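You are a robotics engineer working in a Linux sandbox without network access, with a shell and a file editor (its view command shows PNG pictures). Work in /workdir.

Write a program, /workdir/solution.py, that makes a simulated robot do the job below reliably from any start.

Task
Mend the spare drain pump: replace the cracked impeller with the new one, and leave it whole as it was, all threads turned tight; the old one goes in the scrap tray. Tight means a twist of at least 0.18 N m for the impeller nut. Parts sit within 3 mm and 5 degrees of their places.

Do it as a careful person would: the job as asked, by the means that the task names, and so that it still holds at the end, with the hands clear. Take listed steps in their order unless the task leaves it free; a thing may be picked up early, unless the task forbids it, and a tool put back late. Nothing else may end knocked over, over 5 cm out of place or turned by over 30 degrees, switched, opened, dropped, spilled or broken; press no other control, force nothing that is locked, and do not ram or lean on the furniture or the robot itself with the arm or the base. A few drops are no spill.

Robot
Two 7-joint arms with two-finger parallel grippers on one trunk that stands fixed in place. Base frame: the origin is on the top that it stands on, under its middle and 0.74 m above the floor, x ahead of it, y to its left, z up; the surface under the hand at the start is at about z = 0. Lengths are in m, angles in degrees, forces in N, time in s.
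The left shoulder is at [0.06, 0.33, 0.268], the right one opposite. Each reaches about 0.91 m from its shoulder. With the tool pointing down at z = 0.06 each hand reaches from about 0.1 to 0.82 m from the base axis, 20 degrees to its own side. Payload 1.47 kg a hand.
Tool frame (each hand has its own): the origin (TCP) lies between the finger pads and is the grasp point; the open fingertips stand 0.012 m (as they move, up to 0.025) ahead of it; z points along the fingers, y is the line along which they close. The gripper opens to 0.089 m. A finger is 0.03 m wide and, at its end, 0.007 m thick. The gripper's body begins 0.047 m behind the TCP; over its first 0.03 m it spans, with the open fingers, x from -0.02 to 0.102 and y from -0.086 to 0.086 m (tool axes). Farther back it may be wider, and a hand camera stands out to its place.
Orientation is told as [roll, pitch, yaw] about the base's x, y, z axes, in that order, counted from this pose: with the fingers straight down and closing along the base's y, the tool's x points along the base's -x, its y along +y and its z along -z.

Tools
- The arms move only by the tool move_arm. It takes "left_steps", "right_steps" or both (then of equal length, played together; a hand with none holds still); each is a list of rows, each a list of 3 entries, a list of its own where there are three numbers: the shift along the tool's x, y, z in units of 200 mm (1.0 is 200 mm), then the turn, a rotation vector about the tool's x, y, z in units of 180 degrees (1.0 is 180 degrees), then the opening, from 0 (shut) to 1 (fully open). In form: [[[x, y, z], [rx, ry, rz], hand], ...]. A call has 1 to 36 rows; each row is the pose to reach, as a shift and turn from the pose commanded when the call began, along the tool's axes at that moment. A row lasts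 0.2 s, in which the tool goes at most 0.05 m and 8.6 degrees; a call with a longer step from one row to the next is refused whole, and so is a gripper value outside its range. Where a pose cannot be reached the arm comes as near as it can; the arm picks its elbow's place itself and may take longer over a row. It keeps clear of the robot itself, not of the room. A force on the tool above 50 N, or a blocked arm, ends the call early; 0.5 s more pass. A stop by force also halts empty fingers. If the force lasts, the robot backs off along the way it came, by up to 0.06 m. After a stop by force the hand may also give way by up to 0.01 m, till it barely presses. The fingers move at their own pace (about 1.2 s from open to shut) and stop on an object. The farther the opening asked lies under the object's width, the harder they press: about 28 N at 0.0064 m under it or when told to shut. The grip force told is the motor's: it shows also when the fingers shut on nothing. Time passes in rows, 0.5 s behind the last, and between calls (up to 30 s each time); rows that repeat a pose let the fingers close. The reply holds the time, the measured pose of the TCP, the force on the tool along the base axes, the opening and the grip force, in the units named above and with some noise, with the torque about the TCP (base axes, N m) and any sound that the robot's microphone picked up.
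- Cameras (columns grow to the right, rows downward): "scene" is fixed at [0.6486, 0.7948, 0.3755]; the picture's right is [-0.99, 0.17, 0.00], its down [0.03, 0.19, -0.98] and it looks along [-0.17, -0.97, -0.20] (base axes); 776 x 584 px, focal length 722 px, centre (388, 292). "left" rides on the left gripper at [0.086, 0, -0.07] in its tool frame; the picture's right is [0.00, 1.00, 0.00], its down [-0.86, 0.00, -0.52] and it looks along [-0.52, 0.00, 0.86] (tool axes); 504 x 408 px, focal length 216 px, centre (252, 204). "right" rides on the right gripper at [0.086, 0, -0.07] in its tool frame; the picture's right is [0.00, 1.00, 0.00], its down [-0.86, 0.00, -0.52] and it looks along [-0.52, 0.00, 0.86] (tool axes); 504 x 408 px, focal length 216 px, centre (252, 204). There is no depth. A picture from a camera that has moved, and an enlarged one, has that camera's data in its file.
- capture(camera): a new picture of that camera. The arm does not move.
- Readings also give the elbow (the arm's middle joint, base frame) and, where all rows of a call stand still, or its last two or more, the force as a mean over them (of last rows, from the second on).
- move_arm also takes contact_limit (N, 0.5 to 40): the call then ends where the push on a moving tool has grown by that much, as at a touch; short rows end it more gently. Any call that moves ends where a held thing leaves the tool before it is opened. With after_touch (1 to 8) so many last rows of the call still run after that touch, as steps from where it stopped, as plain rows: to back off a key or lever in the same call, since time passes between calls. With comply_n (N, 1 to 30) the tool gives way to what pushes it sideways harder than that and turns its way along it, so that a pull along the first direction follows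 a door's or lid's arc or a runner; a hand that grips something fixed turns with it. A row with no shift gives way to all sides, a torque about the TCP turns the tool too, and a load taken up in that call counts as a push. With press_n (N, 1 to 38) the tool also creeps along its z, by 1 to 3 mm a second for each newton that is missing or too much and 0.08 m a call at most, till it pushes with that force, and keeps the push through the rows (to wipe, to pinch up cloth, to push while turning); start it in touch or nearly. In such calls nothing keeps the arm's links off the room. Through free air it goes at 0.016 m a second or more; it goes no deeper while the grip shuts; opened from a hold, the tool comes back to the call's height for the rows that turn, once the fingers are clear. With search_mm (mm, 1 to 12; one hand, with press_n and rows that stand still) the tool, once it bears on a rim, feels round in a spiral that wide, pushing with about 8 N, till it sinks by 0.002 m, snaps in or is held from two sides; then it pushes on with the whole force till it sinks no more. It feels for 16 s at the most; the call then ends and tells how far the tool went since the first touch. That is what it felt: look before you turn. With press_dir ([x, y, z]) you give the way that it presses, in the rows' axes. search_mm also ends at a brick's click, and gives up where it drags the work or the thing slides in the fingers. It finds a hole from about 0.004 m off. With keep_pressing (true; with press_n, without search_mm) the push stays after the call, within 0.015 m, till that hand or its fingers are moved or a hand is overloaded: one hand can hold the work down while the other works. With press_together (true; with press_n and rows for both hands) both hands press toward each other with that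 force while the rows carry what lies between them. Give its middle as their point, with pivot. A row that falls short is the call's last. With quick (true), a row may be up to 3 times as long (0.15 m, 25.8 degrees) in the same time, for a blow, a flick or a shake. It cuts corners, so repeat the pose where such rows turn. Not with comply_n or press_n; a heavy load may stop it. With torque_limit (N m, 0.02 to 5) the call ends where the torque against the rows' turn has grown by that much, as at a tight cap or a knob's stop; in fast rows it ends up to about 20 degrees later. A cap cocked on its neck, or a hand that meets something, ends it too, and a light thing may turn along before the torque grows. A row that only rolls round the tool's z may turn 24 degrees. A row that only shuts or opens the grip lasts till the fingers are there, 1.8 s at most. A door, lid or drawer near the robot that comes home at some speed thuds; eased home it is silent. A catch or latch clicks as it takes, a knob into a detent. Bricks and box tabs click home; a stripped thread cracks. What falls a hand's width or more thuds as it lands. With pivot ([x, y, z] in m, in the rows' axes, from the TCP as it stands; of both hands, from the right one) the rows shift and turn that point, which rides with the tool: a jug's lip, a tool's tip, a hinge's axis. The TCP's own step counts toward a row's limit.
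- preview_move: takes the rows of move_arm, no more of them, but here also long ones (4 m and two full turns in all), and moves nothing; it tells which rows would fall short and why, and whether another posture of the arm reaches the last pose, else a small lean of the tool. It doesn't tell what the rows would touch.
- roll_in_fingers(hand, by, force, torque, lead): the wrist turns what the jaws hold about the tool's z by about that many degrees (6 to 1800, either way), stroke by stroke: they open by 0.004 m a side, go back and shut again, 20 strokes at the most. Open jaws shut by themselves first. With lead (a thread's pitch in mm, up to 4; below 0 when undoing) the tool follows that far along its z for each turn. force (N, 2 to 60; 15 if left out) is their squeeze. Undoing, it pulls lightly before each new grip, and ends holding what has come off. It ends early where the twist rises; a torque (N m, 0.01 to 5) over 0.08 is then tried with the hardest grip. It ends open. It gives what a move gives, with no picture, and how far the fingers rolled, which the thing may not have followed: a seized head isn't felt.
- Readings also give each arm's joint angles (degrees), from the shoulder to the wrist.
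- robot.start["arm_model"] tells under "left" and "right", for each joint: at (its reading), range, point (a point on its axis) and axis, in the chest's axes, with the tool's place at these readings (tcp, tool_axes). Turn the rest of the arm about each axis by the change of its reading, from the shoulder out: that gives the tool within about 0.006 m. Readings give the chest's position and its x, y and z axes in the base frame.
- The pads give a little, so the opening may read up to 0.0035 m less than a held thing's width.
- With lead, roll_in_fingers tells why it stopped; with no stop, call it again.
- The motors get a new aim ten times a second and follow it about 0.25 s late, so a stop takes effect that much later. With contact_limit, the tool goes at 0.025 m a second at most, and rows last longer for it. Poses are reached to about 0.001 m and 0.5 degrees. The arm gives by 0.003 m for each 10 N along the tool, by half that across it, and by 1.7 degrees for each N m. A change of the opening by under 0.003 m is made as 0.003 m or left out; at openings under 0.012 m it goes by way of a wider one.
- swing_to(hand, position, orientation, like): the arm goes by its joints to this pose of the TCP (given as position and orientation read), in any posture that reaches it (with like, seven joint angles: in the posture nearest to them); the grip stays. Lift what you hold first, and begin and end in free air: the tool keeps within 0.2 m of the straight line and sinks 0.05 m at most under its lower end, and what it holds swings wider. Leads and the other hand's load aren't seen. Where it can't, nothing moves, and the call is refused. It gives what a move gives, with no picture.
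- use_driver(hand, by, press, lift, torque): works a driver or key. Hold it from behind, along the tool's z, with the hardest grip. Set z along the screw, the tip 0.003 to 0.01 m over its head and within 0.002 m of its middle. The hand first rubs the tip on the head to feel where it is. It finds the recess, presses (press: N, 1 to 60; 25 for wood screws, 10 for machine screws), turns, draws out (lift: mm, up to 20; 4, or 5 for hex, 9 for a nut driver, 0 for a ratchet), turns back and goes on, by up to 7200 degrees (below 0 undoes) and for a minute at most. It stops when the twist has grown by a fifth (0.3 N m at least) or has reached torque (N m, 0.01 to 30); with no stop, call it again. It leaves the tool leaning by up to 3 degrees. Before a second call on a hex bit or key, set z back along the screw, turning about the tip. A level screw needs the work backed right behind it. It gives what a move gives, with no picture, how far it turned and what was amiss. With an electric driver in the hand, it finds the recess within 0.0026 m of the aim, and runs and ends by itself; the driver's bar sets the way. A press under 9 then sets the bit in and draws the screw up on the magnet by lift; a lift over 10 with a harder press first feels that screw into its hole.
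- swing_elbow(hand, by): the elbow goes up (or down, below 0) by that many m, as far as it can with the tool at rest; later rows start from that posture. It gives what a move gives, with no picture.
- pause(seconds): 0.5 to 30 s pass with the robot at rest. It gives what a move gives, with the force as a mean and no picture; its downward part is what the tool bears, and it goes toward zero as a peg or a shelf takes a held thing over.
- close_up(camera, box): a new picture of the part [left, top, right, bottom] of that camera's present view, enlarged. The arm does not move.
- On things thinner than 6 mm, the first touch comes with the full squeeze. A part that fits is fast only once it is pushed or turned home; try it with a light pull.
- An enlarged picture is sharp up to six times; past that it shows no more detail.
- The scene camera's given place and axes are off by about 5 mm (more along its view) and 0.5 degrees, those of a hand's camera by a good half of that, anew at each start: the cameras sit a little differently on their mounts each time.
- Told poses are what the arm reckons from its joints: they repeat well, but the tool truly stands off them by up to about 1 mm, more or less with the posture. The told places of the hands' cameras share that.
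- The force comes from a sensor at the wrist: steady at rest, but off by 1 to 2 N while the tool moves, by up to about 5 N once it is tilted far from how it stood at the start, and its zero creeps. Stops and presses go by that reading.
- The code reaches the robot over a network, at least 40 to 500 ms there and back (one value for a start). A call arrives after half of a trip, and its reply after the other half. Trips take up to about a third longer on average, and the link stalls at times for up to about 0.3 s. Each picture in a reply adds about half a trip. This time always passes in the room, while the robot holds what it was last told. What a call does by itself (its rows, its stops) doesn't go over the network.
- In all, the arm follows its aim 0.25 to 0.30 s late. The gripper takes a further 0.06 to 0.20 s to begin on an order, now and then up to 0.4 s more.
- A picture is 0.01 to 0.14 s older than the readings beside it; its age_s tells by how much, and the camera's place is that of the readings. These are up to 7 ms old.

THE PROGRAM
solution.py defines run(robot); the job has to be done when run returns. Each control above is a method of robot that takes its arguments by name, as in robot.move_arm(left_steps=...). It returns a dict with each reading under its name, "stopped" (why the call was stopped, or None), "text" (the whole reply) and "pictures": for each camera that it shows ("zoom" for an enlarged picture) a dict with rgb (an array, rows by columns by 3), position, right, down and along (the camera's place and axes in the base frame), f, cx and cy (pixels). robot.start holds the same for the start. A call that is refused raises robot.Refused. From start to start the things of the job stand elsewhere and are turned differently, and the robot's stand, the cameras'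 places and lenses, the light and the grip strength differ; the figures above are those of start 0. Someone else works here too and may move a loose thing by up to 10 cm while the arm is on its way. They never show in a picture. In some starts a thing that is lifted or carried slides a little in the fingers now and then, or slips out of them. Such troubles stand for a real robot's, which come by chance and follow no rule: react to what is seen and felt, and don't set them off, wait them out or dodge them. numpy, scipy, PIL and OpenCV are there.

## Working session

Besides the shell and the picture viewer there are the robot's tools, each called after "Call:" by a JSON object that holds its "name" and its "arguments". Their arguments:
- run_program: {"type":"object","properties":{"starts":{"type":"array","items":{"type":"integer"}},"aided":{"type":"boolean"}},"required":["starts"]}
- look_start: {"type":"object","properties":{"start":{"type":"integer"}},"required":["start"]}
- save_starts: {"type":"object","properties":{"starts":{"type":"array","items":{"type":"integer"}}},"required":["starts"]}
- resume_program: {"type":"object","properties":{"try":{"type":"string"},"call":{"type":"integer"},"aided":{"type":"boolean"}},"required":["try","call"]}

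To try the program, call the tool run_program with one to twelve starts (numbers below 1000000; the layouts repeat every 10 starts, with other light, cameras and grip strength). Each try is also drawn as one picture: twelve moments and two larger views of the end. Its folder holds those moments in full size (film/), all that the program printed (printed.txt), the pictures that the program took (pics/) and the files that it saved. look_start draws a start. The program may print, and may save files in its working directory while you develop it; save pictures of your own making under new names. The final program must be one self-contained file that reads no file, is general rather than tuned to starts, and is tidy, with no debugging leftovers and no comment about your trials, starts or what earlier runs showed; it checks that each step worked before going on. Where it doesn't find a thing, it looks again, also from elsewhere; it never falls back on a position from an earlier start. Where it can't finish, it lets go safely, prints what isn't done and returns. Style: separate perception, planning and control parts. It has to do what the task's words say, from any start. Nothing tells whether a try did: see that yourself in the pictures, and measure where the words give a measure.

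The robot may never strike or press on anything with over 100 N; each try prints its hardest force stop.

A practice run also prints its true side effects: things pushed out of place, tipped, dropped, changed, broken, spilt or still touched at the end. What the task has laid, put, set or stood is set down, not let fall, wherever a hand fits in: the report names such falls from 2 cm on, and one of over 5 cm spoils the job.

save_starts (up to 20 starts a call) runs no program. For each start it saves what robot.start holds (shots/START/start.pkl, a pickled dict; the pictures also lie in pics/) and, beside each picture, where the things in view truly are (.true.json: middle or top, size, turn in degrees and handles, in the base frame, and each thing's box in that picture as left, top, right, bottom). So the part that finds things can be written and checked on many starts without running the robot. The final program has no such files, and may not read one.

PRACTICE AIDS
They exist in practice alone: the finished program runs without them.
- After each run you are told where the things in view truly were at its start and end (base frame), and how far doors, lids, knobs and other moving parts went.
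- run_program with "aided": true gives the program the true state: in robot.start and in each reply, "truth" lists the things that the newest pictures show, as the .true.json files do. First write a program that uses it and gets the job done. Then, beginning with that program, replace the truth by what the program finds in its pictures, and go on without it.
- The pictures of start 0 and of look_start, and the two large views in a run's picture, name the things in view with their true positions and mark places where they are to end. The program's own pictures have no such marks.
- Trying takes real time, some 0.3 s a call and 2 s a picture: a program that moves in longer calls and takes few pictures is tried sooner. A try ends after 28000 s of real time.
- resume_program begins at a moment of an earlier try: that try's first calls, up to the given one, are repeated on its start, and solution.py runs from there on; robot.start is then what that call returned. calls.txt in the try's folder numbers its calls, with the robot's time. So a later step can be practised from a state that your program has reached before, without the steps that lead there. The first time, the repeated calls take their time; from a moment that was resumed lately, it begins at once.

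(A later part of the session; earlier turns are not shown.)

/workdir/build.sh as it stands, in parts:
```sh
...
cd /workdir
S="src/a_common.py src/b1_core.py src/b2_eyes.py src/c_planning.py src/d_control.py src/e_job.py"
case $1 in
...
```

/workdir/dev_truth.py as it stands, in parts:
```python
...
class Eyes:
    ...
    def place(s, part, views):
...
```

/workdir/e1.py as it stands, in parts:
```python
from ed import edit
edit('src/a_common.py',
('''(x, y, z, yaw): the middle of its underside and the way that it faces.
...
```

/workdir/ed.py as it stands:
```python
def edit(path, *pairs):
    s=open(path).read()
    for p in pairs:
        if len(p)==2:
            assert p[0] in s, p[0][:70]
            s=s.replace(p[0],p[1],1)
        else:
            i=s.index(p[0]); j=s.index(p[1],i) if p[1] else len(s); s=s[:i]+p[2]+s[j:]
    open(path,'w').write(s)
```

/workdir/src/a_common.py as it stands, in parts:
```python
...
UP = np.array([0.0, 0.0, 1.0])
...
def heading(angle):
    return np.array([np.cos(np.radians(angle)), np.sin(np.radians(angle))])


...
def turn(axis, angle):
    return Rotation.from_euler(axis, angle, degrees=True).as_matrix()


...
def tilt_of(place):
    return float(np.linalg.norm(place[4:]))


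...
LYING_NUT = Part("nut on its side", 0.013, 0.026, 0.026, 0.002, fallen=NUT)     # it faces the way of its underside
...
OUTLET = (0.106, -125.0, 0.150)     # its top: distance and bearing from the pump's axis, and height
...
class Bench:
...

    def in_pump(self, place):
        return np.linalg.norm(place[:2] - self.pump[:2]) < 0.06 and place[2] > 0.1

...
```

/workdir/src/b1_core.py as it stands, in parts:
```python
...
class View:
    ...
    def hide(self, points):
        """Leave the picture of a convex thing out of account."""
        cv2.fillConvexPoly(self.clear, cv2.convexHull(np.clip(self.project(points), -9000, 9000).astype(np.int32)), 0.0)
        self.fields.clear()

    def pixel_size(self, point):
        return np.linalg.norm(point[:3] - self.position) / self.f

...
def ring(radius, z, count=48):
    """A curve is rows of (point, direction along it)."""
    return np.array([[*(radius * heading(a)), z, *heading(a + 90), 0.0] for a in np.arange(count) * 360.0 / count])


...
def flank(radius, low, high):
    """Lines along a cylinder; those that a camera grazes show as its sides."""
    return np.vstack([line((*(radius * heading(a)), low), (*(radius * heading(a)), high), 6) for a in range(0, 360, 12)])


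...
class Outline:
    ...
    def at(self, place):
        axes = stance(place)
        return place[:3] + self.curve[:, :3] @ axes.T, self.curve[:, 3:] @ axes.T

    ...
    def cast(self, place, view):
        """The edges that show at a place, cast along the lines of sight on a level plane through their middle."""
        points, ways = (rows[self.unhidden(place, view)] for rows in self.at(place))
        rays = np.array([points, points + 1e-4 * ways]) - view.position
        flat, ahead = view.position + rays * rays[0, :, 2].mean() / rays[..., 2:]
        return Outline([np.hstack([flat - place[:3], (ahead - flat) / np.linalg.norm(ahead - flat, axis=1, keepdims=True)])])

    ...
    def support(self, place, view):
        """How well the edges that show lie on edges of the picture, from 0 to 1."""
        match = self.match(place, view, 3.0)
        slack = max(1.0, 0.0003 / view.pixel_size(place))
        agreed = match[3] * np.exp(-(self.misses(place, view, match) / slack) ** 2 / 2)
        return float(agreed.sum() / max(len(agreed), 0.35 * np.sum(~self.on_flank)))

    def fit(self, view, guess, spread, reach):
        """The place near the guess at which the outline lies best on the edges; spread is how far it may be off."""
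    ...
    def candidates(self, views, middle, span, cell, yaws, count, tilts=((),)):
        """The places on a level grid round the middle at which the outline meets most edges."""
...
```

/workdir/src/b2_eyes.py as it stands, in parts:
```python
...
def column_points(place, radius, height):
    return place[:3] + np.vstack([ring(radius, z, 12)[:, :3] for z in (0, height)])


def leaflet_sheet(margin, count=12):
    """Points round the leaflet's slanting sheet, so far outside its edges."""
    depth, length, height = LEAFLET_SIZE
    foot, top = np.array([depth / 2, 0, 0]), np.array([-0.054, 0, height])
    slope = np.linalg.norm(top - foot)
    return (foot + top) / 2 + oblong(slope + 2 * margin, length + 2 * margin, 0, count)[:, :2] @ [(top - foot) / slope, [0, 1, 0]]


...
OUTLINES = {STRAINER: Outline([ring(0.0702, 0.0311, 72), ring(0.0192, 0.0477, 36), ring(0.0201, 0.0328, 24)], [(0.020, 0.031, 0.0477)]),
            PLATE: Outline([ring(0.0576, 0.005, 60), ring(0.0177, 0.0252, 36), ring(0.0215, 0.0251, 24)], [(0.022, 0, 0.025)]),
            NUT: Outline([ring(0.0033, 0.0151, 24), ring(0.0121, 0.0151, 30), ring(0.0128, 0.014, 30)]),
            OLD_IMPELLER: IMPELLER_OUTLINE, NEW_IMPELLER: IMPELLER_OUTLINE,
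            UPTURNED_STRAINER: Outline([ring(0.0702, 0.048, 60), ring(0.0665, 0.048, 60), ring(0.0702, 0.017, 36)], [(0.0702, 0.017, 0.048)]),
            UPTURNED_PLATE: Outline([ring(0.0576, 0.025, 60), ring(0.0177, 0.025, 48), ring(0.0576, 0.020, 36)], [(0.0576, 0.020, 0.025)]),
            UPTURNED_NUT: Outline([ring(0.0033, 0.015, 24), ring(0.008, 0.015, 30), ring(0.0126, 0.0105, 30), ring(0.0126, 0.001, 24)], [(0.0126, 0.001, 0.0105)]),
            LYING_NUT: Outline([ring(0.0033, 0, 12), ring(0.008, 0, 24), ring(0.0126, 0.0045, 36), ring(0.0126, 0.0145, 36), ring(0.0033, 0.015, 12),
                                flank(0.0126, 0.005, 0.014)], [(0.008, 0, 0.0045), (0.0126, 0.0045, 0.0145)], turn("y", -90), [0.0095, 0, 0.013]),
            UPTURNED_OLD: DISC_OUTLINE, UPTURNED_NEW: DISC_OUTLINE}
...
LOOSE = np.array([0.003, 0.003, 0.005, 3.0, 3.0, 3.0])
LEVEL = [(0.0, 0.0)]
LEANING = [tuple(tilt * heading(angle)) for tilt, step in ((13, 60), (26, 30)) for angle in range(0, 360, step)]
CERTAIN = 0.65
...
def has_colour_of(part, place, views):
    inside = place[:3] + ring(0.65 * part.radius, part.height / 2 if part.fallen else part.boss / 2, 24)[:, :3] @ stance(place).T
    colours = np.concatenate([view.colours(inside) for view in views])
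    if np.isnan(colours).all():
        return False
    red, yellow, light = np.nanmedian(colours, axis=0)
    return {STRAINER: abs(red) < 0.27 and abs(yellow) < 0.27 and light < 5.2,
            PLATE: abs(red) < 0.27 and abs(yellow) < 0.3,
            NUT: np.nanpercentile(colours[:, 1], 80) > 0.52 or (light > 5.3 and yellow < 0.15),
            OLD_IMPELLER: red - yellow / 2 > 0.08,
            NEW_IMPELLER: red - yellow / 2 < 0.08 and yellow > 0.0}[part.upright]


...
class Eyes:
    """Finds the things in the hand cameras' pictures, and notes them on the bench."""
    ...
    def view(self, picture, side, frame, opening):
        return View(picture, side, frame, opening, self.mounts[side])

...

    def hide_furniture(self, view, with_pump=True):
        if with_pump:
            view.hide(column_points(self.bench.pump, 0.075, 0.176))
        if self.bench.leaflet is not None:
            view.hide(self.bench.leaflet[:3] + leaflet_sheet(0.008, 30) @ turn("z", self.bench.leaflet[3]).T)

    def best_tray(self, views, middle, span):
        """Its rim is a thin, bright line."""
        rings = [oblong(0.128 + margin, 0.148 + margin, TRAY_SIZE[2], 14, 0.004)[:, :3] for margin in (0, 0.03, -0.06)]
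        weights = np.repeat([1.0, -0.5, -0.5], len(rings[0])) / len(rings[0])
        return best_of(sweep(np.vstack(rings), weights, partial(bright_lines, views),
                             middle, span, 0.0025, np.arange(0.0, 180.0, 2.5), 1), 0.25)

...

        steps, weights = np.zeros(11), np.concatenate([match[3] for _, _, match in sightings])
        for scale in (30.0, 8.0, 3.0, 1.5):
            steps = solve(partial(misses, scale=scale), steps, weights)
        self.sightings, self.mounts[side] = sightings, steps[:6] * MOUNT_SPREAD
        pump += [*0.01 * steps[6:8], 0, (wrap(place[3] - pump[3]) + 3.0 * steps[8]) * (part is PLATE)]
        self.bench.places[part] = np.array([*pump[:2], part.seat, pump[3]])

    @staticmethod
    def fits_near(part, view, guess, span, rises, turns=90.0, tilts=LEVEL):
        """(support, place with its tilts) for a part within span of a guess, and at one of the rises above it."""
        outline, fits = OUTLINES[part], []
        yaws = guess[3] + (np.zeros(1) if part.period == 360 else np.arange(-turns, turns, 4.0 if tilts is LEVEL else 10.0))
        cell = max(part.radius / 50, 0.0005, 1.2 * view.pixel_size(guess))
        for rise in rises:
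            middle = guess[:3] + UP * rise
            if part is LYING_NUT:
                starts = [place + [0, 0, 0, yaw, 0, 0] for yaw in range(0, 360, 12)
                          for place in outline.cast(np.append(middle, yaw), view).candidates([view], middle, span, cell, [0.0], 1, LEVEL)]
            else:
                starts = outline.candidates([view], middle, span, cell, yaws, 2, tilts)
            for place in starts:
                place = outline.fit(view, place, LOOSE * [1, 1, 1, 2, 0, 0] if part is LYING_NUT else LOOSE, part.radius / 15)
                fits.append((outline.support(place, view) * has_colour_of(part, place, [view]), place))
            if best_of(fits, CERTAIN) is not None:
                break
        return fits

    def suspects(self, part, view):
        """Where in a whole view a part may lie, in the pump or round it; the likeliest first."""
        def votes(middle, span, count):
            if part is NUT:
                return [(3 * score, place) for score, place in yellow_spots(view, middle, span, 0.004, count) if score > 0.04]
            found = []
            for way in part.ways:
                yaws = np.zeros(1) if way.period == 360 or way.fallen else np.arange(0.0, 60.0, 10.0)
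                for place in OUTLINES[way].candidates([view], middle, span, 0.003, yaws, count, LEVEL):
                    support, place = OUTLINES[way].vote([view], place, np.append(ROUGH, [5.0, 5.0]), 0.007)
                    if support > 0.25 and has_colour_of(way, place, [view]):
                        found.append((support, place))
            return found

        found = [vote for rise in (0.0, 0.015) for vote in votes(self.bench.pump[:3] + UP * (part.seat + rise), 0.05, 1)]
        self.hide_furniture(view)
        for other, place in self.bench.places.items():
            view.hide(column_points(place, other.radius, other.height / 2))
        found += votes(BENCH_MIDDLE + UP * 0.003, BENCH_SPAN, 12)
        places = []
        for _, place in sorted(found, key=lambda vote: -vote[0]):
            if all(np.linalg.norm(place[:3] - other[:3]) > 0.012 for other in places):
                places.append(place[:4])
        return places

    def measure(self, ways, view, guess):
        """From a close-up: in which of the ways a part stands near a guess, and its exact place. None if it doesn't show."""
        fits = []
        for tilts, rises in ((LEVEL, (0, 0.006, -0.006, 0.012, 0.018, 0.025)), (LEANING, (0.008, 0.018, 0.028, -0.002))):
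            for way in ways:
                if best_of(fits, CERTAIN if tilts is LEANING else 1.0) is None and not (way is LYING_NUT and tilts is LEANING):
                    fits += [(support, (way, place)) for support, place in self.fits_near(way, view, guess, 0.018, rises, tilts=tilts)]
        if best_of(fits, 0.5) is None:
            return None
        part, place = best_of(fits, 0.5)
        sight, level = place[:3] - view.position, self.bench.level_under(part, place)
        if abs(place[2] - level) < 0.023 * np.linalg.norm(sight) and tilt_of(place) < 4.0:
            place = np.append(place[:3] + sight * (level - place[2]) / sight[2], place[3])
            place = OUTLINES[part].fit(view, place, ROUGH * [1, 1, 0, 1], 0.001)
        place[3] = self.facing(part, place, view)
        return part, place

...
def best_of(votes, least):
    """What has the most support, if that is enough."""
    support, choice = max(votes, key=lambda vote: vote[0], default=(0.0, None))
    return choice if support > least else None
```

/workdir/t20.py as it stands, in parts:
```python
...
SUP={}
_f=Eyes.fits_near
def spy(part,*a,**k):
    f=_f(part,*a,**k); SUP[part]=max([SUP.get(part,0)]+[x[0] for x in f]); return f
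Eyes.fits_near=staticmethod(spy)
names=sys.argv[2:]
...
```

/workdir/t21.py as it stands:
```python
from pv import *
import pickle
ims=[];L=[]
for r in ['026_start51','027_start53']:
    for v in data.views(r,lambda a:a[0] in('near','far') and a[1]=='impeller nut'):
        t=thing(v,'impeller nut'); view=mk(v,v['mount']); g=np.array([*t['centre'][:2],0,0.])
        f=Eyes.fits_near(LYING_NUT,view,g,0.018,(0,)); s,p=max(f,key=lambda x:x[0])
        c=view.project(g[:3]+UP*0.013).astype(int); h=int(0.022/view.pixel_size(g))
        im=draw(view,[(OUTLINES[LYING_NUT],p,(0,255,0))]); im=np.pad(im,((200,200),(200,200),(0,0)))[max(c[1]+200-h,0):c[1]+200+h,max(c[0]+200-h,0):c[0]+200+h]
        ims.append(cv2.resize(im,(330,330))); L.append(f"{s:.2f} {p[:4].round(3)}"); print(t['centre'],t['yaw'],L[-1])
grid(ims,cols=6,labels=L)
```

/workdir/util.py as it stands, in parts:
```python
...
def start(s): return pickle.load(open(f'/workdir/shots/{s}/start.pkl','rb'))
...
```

View /workdir/pics/s1.png

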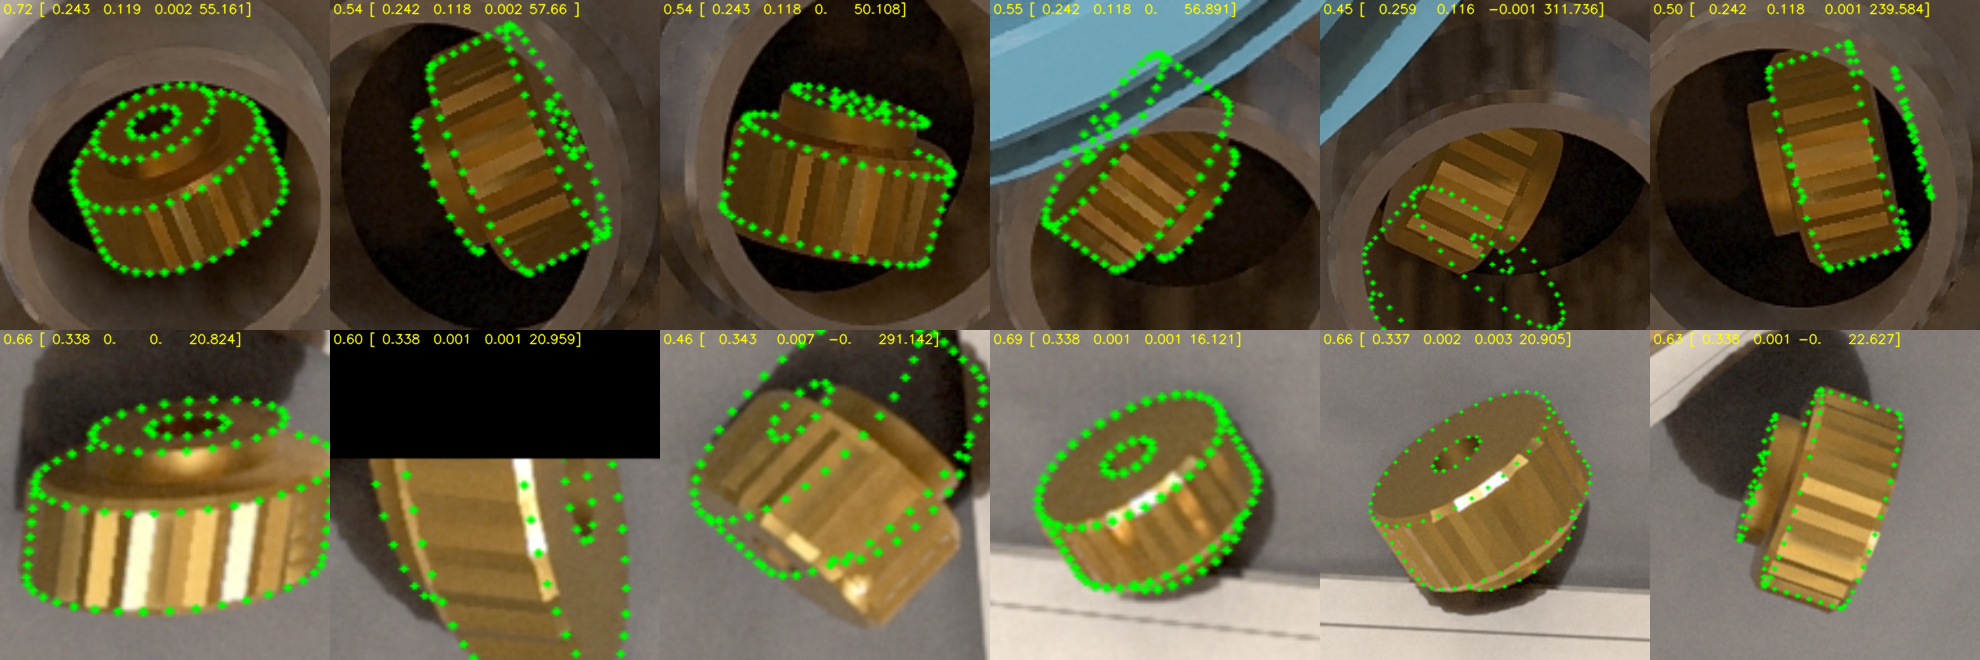

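```bash
cd /workdir; cat > e2.py <<'EOF'
from ed import edit
edit('src/b2_eyes.py',
('ring(0.0126, 0.0045, 36), ring(0.0126, 0.0145, 36), ring(0.0033, 0.015, 12)', 'ring(0.0128, 0.0045, 36), ring(0.0128, 0.0145, 36), ring(0.0033, 0.015, 12)'),
('flank(0.0126, 0.005, 0.014)], [(0.008, 0, 0.0045), (0.0126, 0.0045, 0.0145)]','flank(0.0128, 0.005, 0.014)], [(0.008, 0, 0.0045), (0.0128, 0.0045, 0.0145)]'),
('''    colours = np.concatenate([view.colours(inside) for view in views])
    if np.isnan(colours).all():
        return False
''','''    if part is LYING_NUT:
        inside = 0.75 * OUTLINES[part].at(place)[0] + 0.25 * (place[:3] + UP * part.radius)
    colours = np.concatenate([view.colours(inside) for view in views])
    if np.isnan(colours).all():
        return False
    if part is LYING_NUT:
        return np.nanpercentile(colours[:, 1], 15) > 0.42
'''),
('span, cell, [0.0], 1, LEVEL)]','span, cell, [0.0], 2, LEVEL)]'),
)
EOF
python3 e2.py; python3 t21.py;  export OMP_NUM_THREADS=1; (python3 t20.py 0 strainer plate "d impeller" "w impeller" > o0.txt 2>&1 &  python3 t20.py 1 strainer plate "d impeller" "w impeller" > o1.txt 2>&1; wait); cat o0.txt o1.txt | grep -c OK;  cat o0.txt o1.txt | grep  BAD; cat o0.txt o1.txt | grep OK | grep near
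```

```text
[0.243, 0.121, 0.013] -35.0 0.77 [ 0.242  0.119  0.001 54.808]
[0.243, 0.121, 0.013] -35.0 0.56 [ 0.242  0.118  0.002 56.821]
[0.243, 0.121, 0.013] -35.0 0.60 [ 0.243  0.119  0.002 56.741]
[0.243, 0.121, 0.013] -35.0 0.00 [ 0.248  0.124 -0.001 -0.176]
[0.243, 0.121, 0.013] -35.0 0.38 [  0.255   0.113  -0.001 251.674]
[0.243, 0.121, 0.013] -35.0 0.52 [ 0.242  0.118  0.001 59.029]
[0.34, 0.002, 0.013] 110.0 0.73 [ 0.338  0.001  0.001 20.198]
[0.34, 0.002, 0.013] 110.0 0.66 [ 0.338  0.     0.001 20.344]
[0.34, 0.002, 0.013] 110.0 0.50 [ 0.339  0.001  0.    14.425]
[0.34, 0.002, 0.013] 110.0 0.69 [ 0.339  0.001 -0.    16.918]
[0.34, 0.002, 0.013] 110.0 0.71 [ 0.337  0.002  0.003 20.404]
[0.34, 0.002, 0.013] 110.0 0.63 [ 0.338  0.002 -0.002 22.409]
99
54 far inlet pla 19 BAD upturned inl err [  7.   3. -22.] tilt 11 yaw 0 | 0.58 0.70 1.5s
54 far inlet pla 19 BAD None | 0.46 0.41 1.6s
54 far inlet pla 19 BAD None | 0.49 0.44 1.6s
54 near inlet pla 19 BAD upturned inl err [  8.   6. -22.] tilt 24 yaw -0 | 0.51 0.56 1.6s
56 far inlet pla 169 BAD upturned inl err [-5.  0. -3.] tilt 0 yaw -0 | 0.50 0.68 0.2s
58 far strainer 169 BAD upturned str err [-4. -4. 14.] tilt 13 yaw -0 | 0.44 0.59 1.5s
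58 near strainer 169 BAD None | 0.45 0.50 1.6s
58 near strainer 169 BAD upturned str err [-0. -4. -4.] tilt 11 yaw 0 | 0.46 0.53 1.5s
61 near strainer 180 BAD strainer err [-3.  0. 12.] tilt 0 yaw -0 | 0.51 0.51 1.6s
64 far cracked i 9 BAD upturned cra err [ -1.   2. -19.] tilt 1 yaw 86 | 0.51 0.69 0.6s
64 far cracked i 9 BAD None | 0.49 0.43 4.5s
64 far cracked i 9 BAD cracked impe err [-2.  2. 10.] tilt 12 yaw 17 | 0.58 0.45 4.7s
64 near cracked i 9 BAD cracked impe err [-1.  2. -6.] tilt 0 yaw 12 | 0.54 0.44 4.7s
64 far new impel 79 BAD None | 0.27 0.29 4.7s
64 far new impel 78 BAD None | 0.31 0.30 4.7s
64 far new impel 78 BAD None | 0.35 0.40 4.7s
60 near inlet pla 151 BAD None | 0.32 0.47 1.7s
53 far inlet pla 15 BAD None | 0.39 0.37 1.6s
55 far strainer 180 BAD upturned str err [ 1. -1.  5.] tilt 27 yaw 0 | 0.45 0.52 2.0s
55 near strainer 180 BAD None | 0.43 0.48 1.9s
62 near strainer 180 BAD None | 0.38 0.24 1.8s
51 near strainer 180 OK  upturned str err [ 1. -1. -0.] tilt 0 yaw -0 | 0.54 0.72 0.3s
51 near strainer 180 OK  upturned str err [ 0. -1. -0.] tilt 0 yaw 0 | 0.52 0.72 0.3s
51 near inlet pla 9 OK  inlet plate err [ 6. -2.  5.] tilt 10 yaw -164 | 0.63 0.55 1.8s
51 near inlet pla 9 OK  inlet plate err [6. 0. 4.] tilt 11 yaw -163 | 0.59 0.53 1.7s
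51 near cracked i 178 OK  upturned cra err [ 0. -1. -1.] tilt 0 yaw -71 | 0.31 0.85 0.6s
51 near cracked i 178 OK  upturned cra err [ 0. -1. -1.] tilt 0 yaw -68 | 0.37 0.87 0.6s
54 near inlet pla 19 OK  inlet plate err [ 4. -2. -0.] tilt 14 yaw 154 | 0.54 0.44 1.5s
54 near cracked i 16 OK  cracked impe err [ 0. -0.  1.] tilt 16 yaw -1 | 0.77 0.46 2.5s
54 near cracked i 16 OK  cracked impe err [1. 0. 0.] tilt 16 yaw -1 | 0.79 0.49 2.6s
56 near inlet pla 169 OK  upturned inl err [-4.  3.  1.] tilt 11 yaw -0 | 0.39 0.66 1.2s
56 near inlet pla 169 OK  upturned inl err [-4.  3.  1.] tilt 12 yaw -0 | 0.33 0.70 1.2s
58 near new impel 9 OK  new impeller err [-1. -0.  0.] tilt 9 yaw -86 | 0.85 0.43 3.3s
58 near new impel 9 OK  new impeller err [-1. -0.  1.] tilt 9 yaw -86 | 0.88 0.47 1.4s
61 near strainer 180 OK  upturned str err [-0.  0. -0.] tilt 0 yaw -0 | 0.50 0.68 0.2s
61 near inlet pla 180 OK  upturned inl err [-5.  1. -1.] tilt 0 yaw 0 | 0.45 0.71 0.2s
61 near inlet pla 180 OK  upturned inl err [-5.  2. -0.] tilt 0 yaw 0 | 0.46 0.69 0.2s
64 near strainer 180 OK  upturned str err [-0. -0.  0.] tilt 0 yaw 0 | 0.55 0.73 0.3s
64 near strainer 180 OK  upturned str err [-1.  0.  0.] tilt 0 yaw -0 | 0.56 0.70 0.3s
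64 near inlet pla 180 OK  upturned inl err [-4.  1. -0.] tilt 0 yaw 0 | 0.50 0.74 0.3s
64 near inlet pla 180 OK  upturned inl err [-4.  2. -0.] tilt 0 yaw -0 | 0.50 0.73 0.3s
64 near cracked i 9 OK  cracked impe err [ 0. -0.  2.] tilt 10 yaw 18 | 0.57 0.49 4.9s
60 near inlet pla 151 OK  upturned inl err [-5. -2.  0.] tilt 28 yaw 0 | 0.39 0.69 1.2s
53 near strainer 180 OK  upturned str err [-0. -0. -0.] tilt 0 yaw -0 | 0.55 0.60 2.0s
53 near strainer 180 OK  upturned str err [-0.  0.  0.] tilt 0 yaw -0 | 0.42 0.53 1.8s
53 near inlet pla 15 OK  inlet plate err [4. 2. 1.] tilt 15 yaw -165 | 0.72 0.35 0.8s
53 near inlet pla 15 OK  inlet plate err [4. 2. 1.] tilt 15 yaw -164 | 0.72 0.35 0.8s
55 near strainer 180 OK  upturned str err [ 1. -0.  0.] tilt 0 yaw -0 | 0.48 0.65 0.3s
55 near inlet pla 15 OK  inlet plate err [ 4. -0. -1.] tilt 15 yaw -173 | 0.80 0.40 0.6s
55 near inlet pla 15 OK  inlet plate err [ 4. -0. -1.] tilt 15 yaw -173 | 0.85 0.46 0.6s
59 near strainer 6 OK  strainer err [ 0.  0. -0.] tilt 5 yaw 0 | 0.73 0.31 0.3s
59 near strainer 6 OK  strainer err [ 0. -0.  1.] tilt 5 yaw -0 | 0.74 0.48 0.3s
59 near new impel 13 OK  new impeller err [ 2. -1.  1.] tilt 14 yaw 7 | 0.72 0.41 1.2s
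59 near new impel 13 OK  new impeller err [ 1. -1.  1.] tilt 14 yaw 6 | 0.75 0.40 1.2s
62 near strainer 180 OK  upturned str err [ 0. -0.  0.] tilt 0 yaw -0 | 0.40 0.65 0.3s
```

```bash
cd /workdir; python3 -c "
from PIL import Image
a=Image.open('pics/s0.png');b=Image.open('pics/s1.png');c=Image.new('RGB',(max(a.width,b.width),a.height+b.height));c.paste(a);c.paste(b,(0,a.height));c.save('pics/s2.png')"
```

```text
(no output)
```

View /workdir/pics/s2.png

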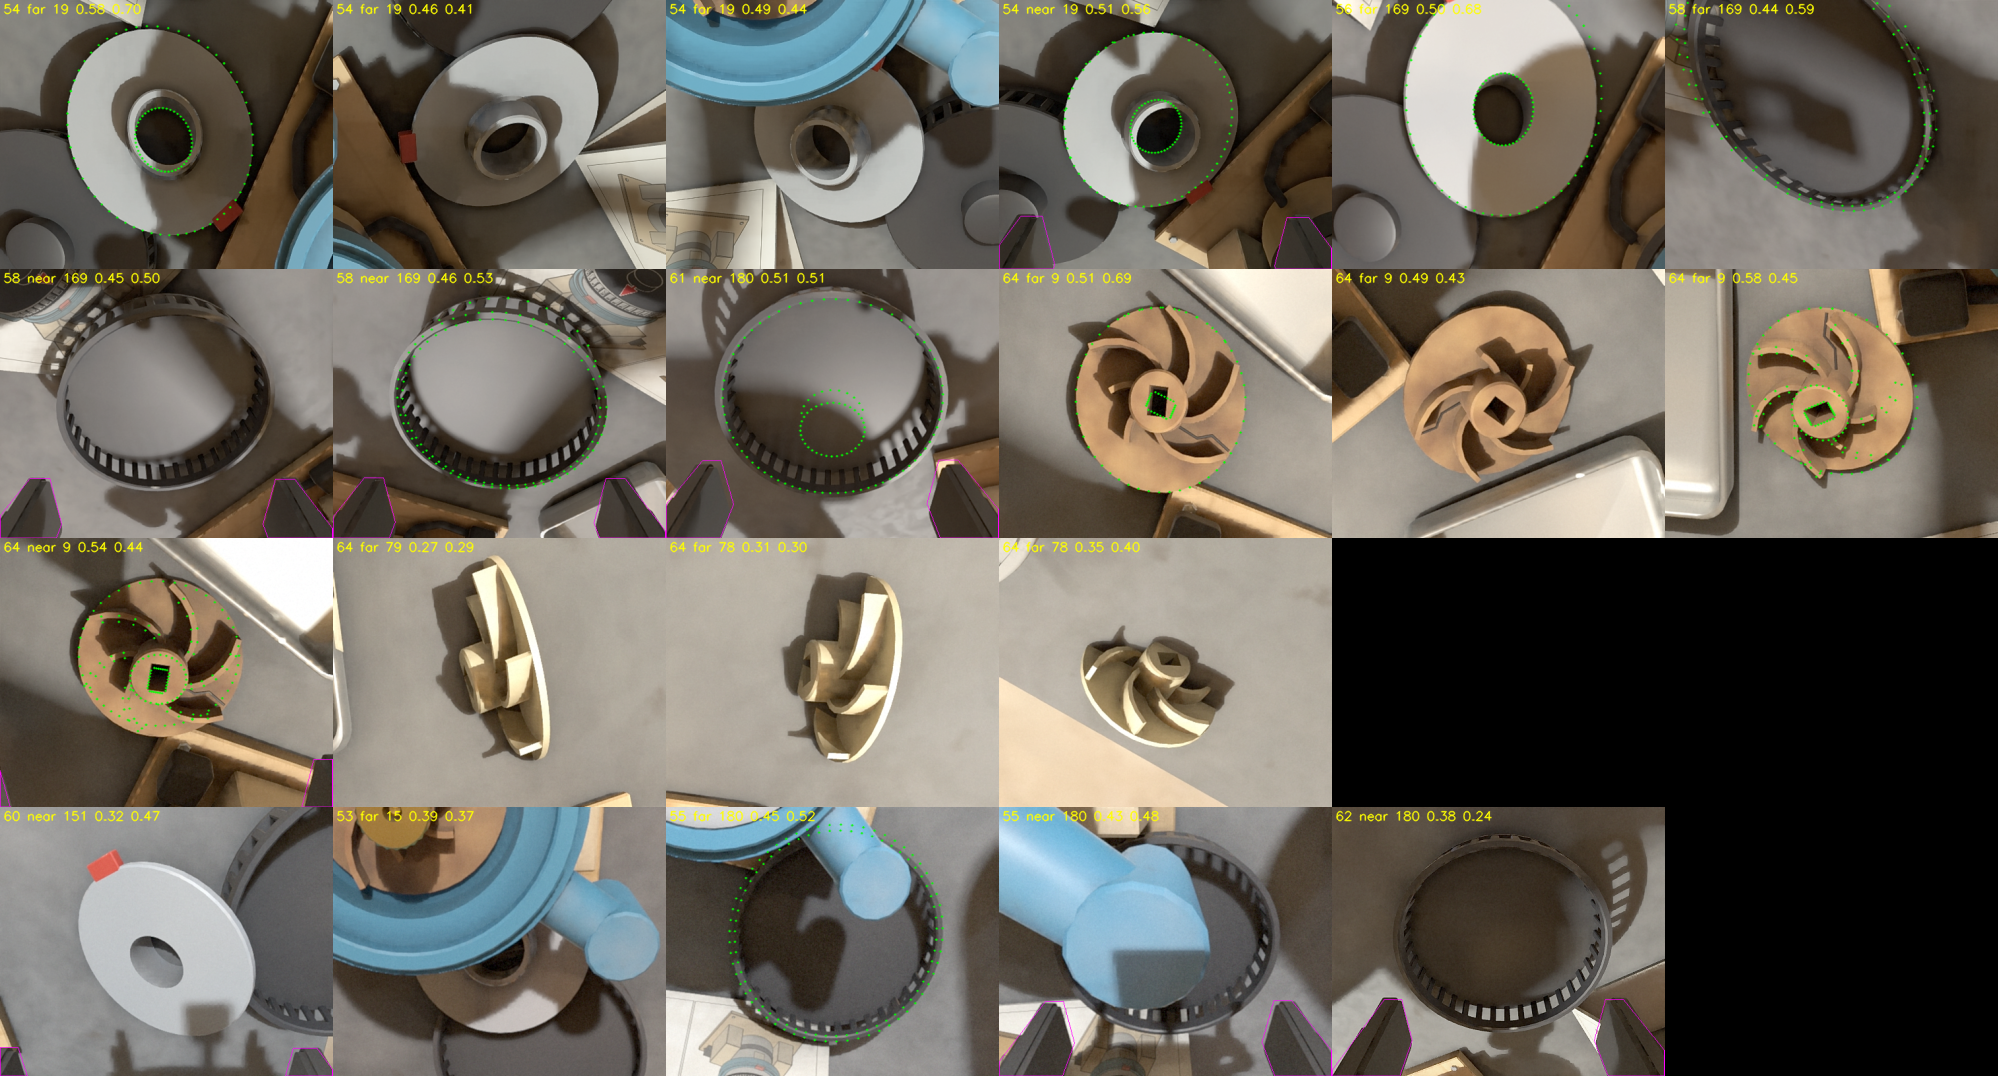

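```bash
cd /workdir; cat > e2.py <<'EOF'
from ed import edit
edit('src/b2_eyes.py',
('''            view.hide(column_points(self.bench.pump, 0.075, 0.176))
''','''            view.hide(column_points(self.bench.pump, 0.075, 0.176))
            view.hide(np.vstack([column_points(np.append(xy, 0.11), 0.017, OUTLET[2] - 0.11) for xy in (self.bench.pump[:2], self.bench.outlet())]))
'''),
('    @staticmethod\n    def fits_near(', '    def suspects(', '''    def settle(self, part, view, start):
        """(support, place with its tilts) for a part near a start. It must have its colour, and can't be sunk in the top."""
        outline = OUTLINES[part]
        place = outline.fit(view, start, LOOSE * [1, 1, 1, 2, 0, 0] if part is LYING_NUT else LOOSE, part.radius / 15)
        sunk = -place[2] + np.radians(tilt_of(place)) * part.radius / 3 > 0.003 + 0.025 * np.linalg.norm(place[:3] - view.position)
        return outline.support(place, view) * (not sunk and has_colour_of(part, place, [view])), place

    def fits_near(self, part, view, guess, span, rises, turns=90.0, tilts=LEVEL):
        """The fits of a part within span of a guess, and at one of the rises above it."""
        outline, fits = OUTLINES[part], []
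        yaws = guess[3] + (np.zeros(1) if part.period == 360 else np.arange(-turns, turns, 4.0 if tilts is LEVEL else 10.0))
        cell = max(part.radius / 50, 0.0005, 1.2 * view.pixel_size(guess))
        for rise in rises:
            middle = guess[:3] + UP * rise
            if part is LYING_NUT:
                starts = [place + [0, 0, 0, yaw, 0, 0] for yaw in range(0, 360, 12)
                          for place in outline.cast(np.append(middle, yaw), view).candidates([view], middle, span, cell, [0.0], 2, LEVEL)]
            else:
                starts = outline.candidates([view], middle, span, cell, yaws, 2, tilts)
            fits += [self.settle(part, view, start) for start in starts]
            if best_of(fits, CERTAIN) is not None:
                break
        return fits

    def leaning_fits(self, part, view, guess, fits):
        """Try a part at all tilts, then nudge the best fit about while that betters it."""
        fits = fits + self.fits_near(part, view, guess, 0.018, (0.008, 0.018, 0.028, -0.002), tilts=LEANING)
        for _ in range(3):
            best = best_of(fits, 0.3)
            if best is not None:
                sight = best[:3] - view.position
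                fits += [self.settle(part, view, best + [*share * sight, 0, *np.multiply(tilt, 0.5)])
                         for share in (0, -0.03, 0.03) for tilt in LEVEL + LEANING[:6]]
        return fits

'''),
('        fits = []\n        for tilts, rises', '        sight, level =', '''        if not self.bench.in_pump(guess):
            self.hide_furniture(view)
        fits = {way: self.fits_near(way, view, guess, 0.018, (0, 0.006, -0.006, 0.012, 0.018, 0.025)) for way in ways}
        if best_of(sum(fits.values(), []), CERTAIN) is None:
            fits.update({way: self.leaning_fits(way, view, guess, fits[way]) for way in ways if way is not LYING_NUT})
        found = best_of([(support, (way, place)) for way in ways for support, place in fits[way]], 0.5)
        if found is None:
            return None
        part, place = found
'''),
('''    def hide_furniture(self, view, with_pump=True):
        if with_pump:
            view.hide(column_points(self.bench.pump, 0.075, 0.176))
            view.hide(np''','''    def hide_furniture(self, view):
        view.hide(column_points(self.bench.pump, 0.075, 0.176))
        view.hide(np'''))
edit('src/a_common.py',('    def in_pump(','''    def outlet(self):
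        return self.pump[:2] + OUTLET[0] * heading(self.pump[3] + OUTLET[1])

    def in_pump('''))
edit('t20.py',('''_f=Eyes.fits_near
def spy(part,*a,**k):
    f=_f(part,*a,**k); SUP[part]=max([SUP.get(part,0)]+[x[0] for x in f]); return f
Eyes.fits_near=staticmethod(spy)''','''_f=Eyes.settle
def spy(s,part,*a,**k):
    f=_f(s,part,*a,**k); SUP[part]=max(SUP.get(part,0),f[0]); return f
Eyes.settle=spy'''))
EOF
python3 e2.py; export OMP_NUM_THREADS=1; (python3 t20.py 0 e > o0.txt 2>&1 &  python3 t20.py 1 e > o1.txt 2>&1; wait); cat o0.txt o1.txt | grep -c OK;  cat o0.txt o1.txt | grep -v OK;  python3 -c "
from PIL import Image
a=Image.open('pics/s0.png');b=Image.open('pics/s1.png');c=Image.new('RGB',(max(a.width,b.width),a.height+b.height));c.paste(a);c.paste(b,(0,a.height));c.save('pics/s2.png')"
```

```text
126
51 far impeller  90 BAD None | 0.00 0.30 0.00 7.0s
51 near impeller  90 BAD impeller nut err [11.  7.  5.] tilt 32 yaw 0 | 0.59 0.44 0.39 8.5s
51 near impeller  90 BAD nut on its s err [ 2. -5. 10.] tilt 0 yaw 58 | 0.55 0.50 0.58 8.1s
51 far cracked i 178 BAD None | 0.37 0.47 6.4s
54 far inlet pla 19 BAD upturned inl err [  7.   3. -21.] tilt 11 yaw 0 | 0.64 0.71 2.9s
56 far inlet pla 169 BAD upturned inl err [-5.  0. -3.] tilt 0 yaw -0 | 0.50 0.68 0.2s
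56 far impeller  0 BAD impeller nut err [ -1.  -5. -10.] tilt 3 yaw -0 | 0.77 0.42 0.44 5.2s
56 far cracked i 0 BAD None | 0.00 0.00 4.7s
56 far cracked i 0 BAD None | 0.40 0.41 6.1s
58 far strainer 169 BAD upturned str err [-3. -3. 10.] tilt 12 yaw 0 | 0.59 0.69 2.9s
58 far cracked i 0 BAD upturned cra err [ 14. -29.  16.] tilt 2 yaw 82 | 0.54 0.56 6.4s
64 near impeller  0 BAD None | 0.40 0.34 0.00 8.3s
64 far cracked i 9 BAD None | 0.49 0.46 6.3s
64 far new impel 79 BAD None | 0.29 0.30 5.0s
64 far new impel 78 BAD None | 0.33 0.32 6.7s
64 far new impel 78 BAD None | 0.36 0.42 6.5s
60 far impeller  171 BAD upturned nut err [-1.  4.  9.] tilt 0 yaw 0 | 0.53 0.68 0.54 6.3s
60 far impeller  171 BAD upturned nut err [-5.  2.  9.] tilt 0 yaw 0 | 0.70 0.70 0.50 5.7s
60 far impeller  171 BAD upturned nut err [-3. -3.  9.] tilt 0 yaw 0 | 0.57 0.70 0.49 6.1s
53 far strainer 180 BAD None | 0.46 0.50 3.0s
53 far inlet pla 15 BAD inlet plate err [ 36.   7. -30.] tilt 6 yaw -0 | 0.58 0.49 2.5s
53 far impeller  90 BAD impeller nut err [3. 5. 2.] tilt 26 yaw -0 | 0.58 0.46 0.56 7.8s
53 far impeller  90 BAD None | 0.11 0.00 0.23 6.5s
53 far impeller  90 BAD None | 0.00 0.00 0.00 5.4s
53 near impeller  90 BAD None | 0.21 0.19 0.25 7.1s
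53 near impeller  90 BAD None | 0.00 0.00 0.00 5.2s
62 near strainer 180 BAD None | 0.39 0.38 3.4s
```

```bash
cd /workdir; cat > e2.py <<'EOF'
from ed import edit
edit('src/b2_eyes.py',
('    def hide_furniture(', '    def best_tray', '''    def hide_pump(self, view):
        pump = self.bench.pump
        view.hide(column_points(pump, 0.075, 0.176))
        view.hide(np.vstack([column_points(np.append(xy, 0.11), 0.017, OUTLET[2] - 0.11) for xy in (pump[:2], self.bench.outlet())]))

    def hide_furniture(self, view, margin=0.008):
        self.hide_pump(view)
        if self.bench.leaflet is not None:
            view.hide(self.bench.leaflet[:3] + leaflet_sheet(margin, 30) @ turn("z", self.bench.leaflet[3]).T)

'''),
('''in_pump(guess):
            self.hide_furniture(view)''','''in_pump(guess):
            self.hide_pump(view)'''),
('''        self.hide_furniture(view)
        for other,''','''        self.hide_furniture(view, -0.03)
        for other,'''),
('part.radius / 3 > 0.003','part.radius / (3 if part.fallen else 1) > 0.003'),
('(support, (way, place)) for way','(support - 0.003 * max(tilt_of(place) - 3, 0), (way, place)) for way'),
)
EOF
python3 e2.py; export OMP_NUM_THREADS=1; (python3 t20.py 0 e > o0.txt 2>&1 &  python3 t20.py 1 e > o1.txt 2>&1; wait); cat o0.txt o1.txt | grep -c OK;  cat o0.txt o1.txt | grep -v OK;  python3 -c "
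from PIL import Image
a=Image.open('pics/s0.png');b=Image.open('pics/s1.png');c=Image.new('RGB',(max(a.width,b.width),a.height+b.height));c.paste(a);c.paste(b,(0,a.height));c.save('pics/s2.png')"
```

```text
130
51 far impeller  90 BAD None | 0.00 0.30 0.00 6.5s
51 near impeller  90 BAD impeller nut err [11.  7.  5.] tilt 32 yaw 0 | 0.59 0.44 0.39 8.2s
51 near impeller  90 BAD nut on its s err [ 2. -5. 10.] tilt 0 yaw 58 | 0.55 0.50 0.58 8.4s
51 far cracked i 178 BAD None | 0.37 0.47 6.3s
54 far inlet pla 19 BAD upturned inl err [  7.   3. -21.] tilt 10 yaw 0 | 0.65 0.71 3.1s
56 far inlet pla 169 BAD upturned inl err [-5.  0. -3.] tilt 0 yaw -0 | 0.50 0.70 0.2s
56 far impeller  0 BAD impeller nut err [ -1.  -5. -10.] tilt 3 yaw -0 | 0.77 0.42 0.44 6.2s
56 far cracked i 0 BAD None | 0.00 0.00 4.9s
56 far cracked i 0 BAD None | 0.40 0.41 6.5s
58 far cracked i 0 BAD upturned cra err [ 14. -29.  16.] tilt 2 yaw 82 | 0.54 0.56 5.7s
64 near impeller  0 BAD None | 0.40 0.34 0.00 9.1s
64 far cracked i 9 BAD None | 0.49 0.46 6.8s
64 far new impel 79 BAD None | 0.29 0.30 5.1s
64 far new impel 78 BAD None | 0.33 0.32 6.0s
64 far new impel 78 BAD None | 0.36 0.42 5.9s
60 far impeller  171 BAD upturned nut err [-1.  4.  9.] tilt 0 yaw 0 | 0.53 0.68 0.54 6.9s
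60 far impeller  171 BAD upturned nut err [-5.  2.  9.] tilt 0 yaw 0 | 0.70 0.70 0.50 6.1s
60 far impeller  171 BAD upturned nut err [-3. -3.  9.] tilt 0 yaw 0 | 0.57 0.70 0.49 6.1s
53 far inlet pla 15 BAD inlet plate err [ 36.   7. -30.] tilt 6 yaw -0 | 0.58 0.49 2.8s
53 far impeller  90 BAD nut on its s err [-8.  7. 18.] tilt 0 yaw 21 | 0.44 0.41 0.57 8.5s
53 near impeller  90 BAD nut on its s err [-1. -2.  6.] tilt 0 yaw 22 | 0.44 0.45 0.62 8.8s
55 near strainer 180 BAD strainer err [ 0.  1. 17.] tilt 1 yaw 0 | 0.63 0.61 3.2s
62 near strainer 180 BAD None | 0.44 0.39 3.5s
```

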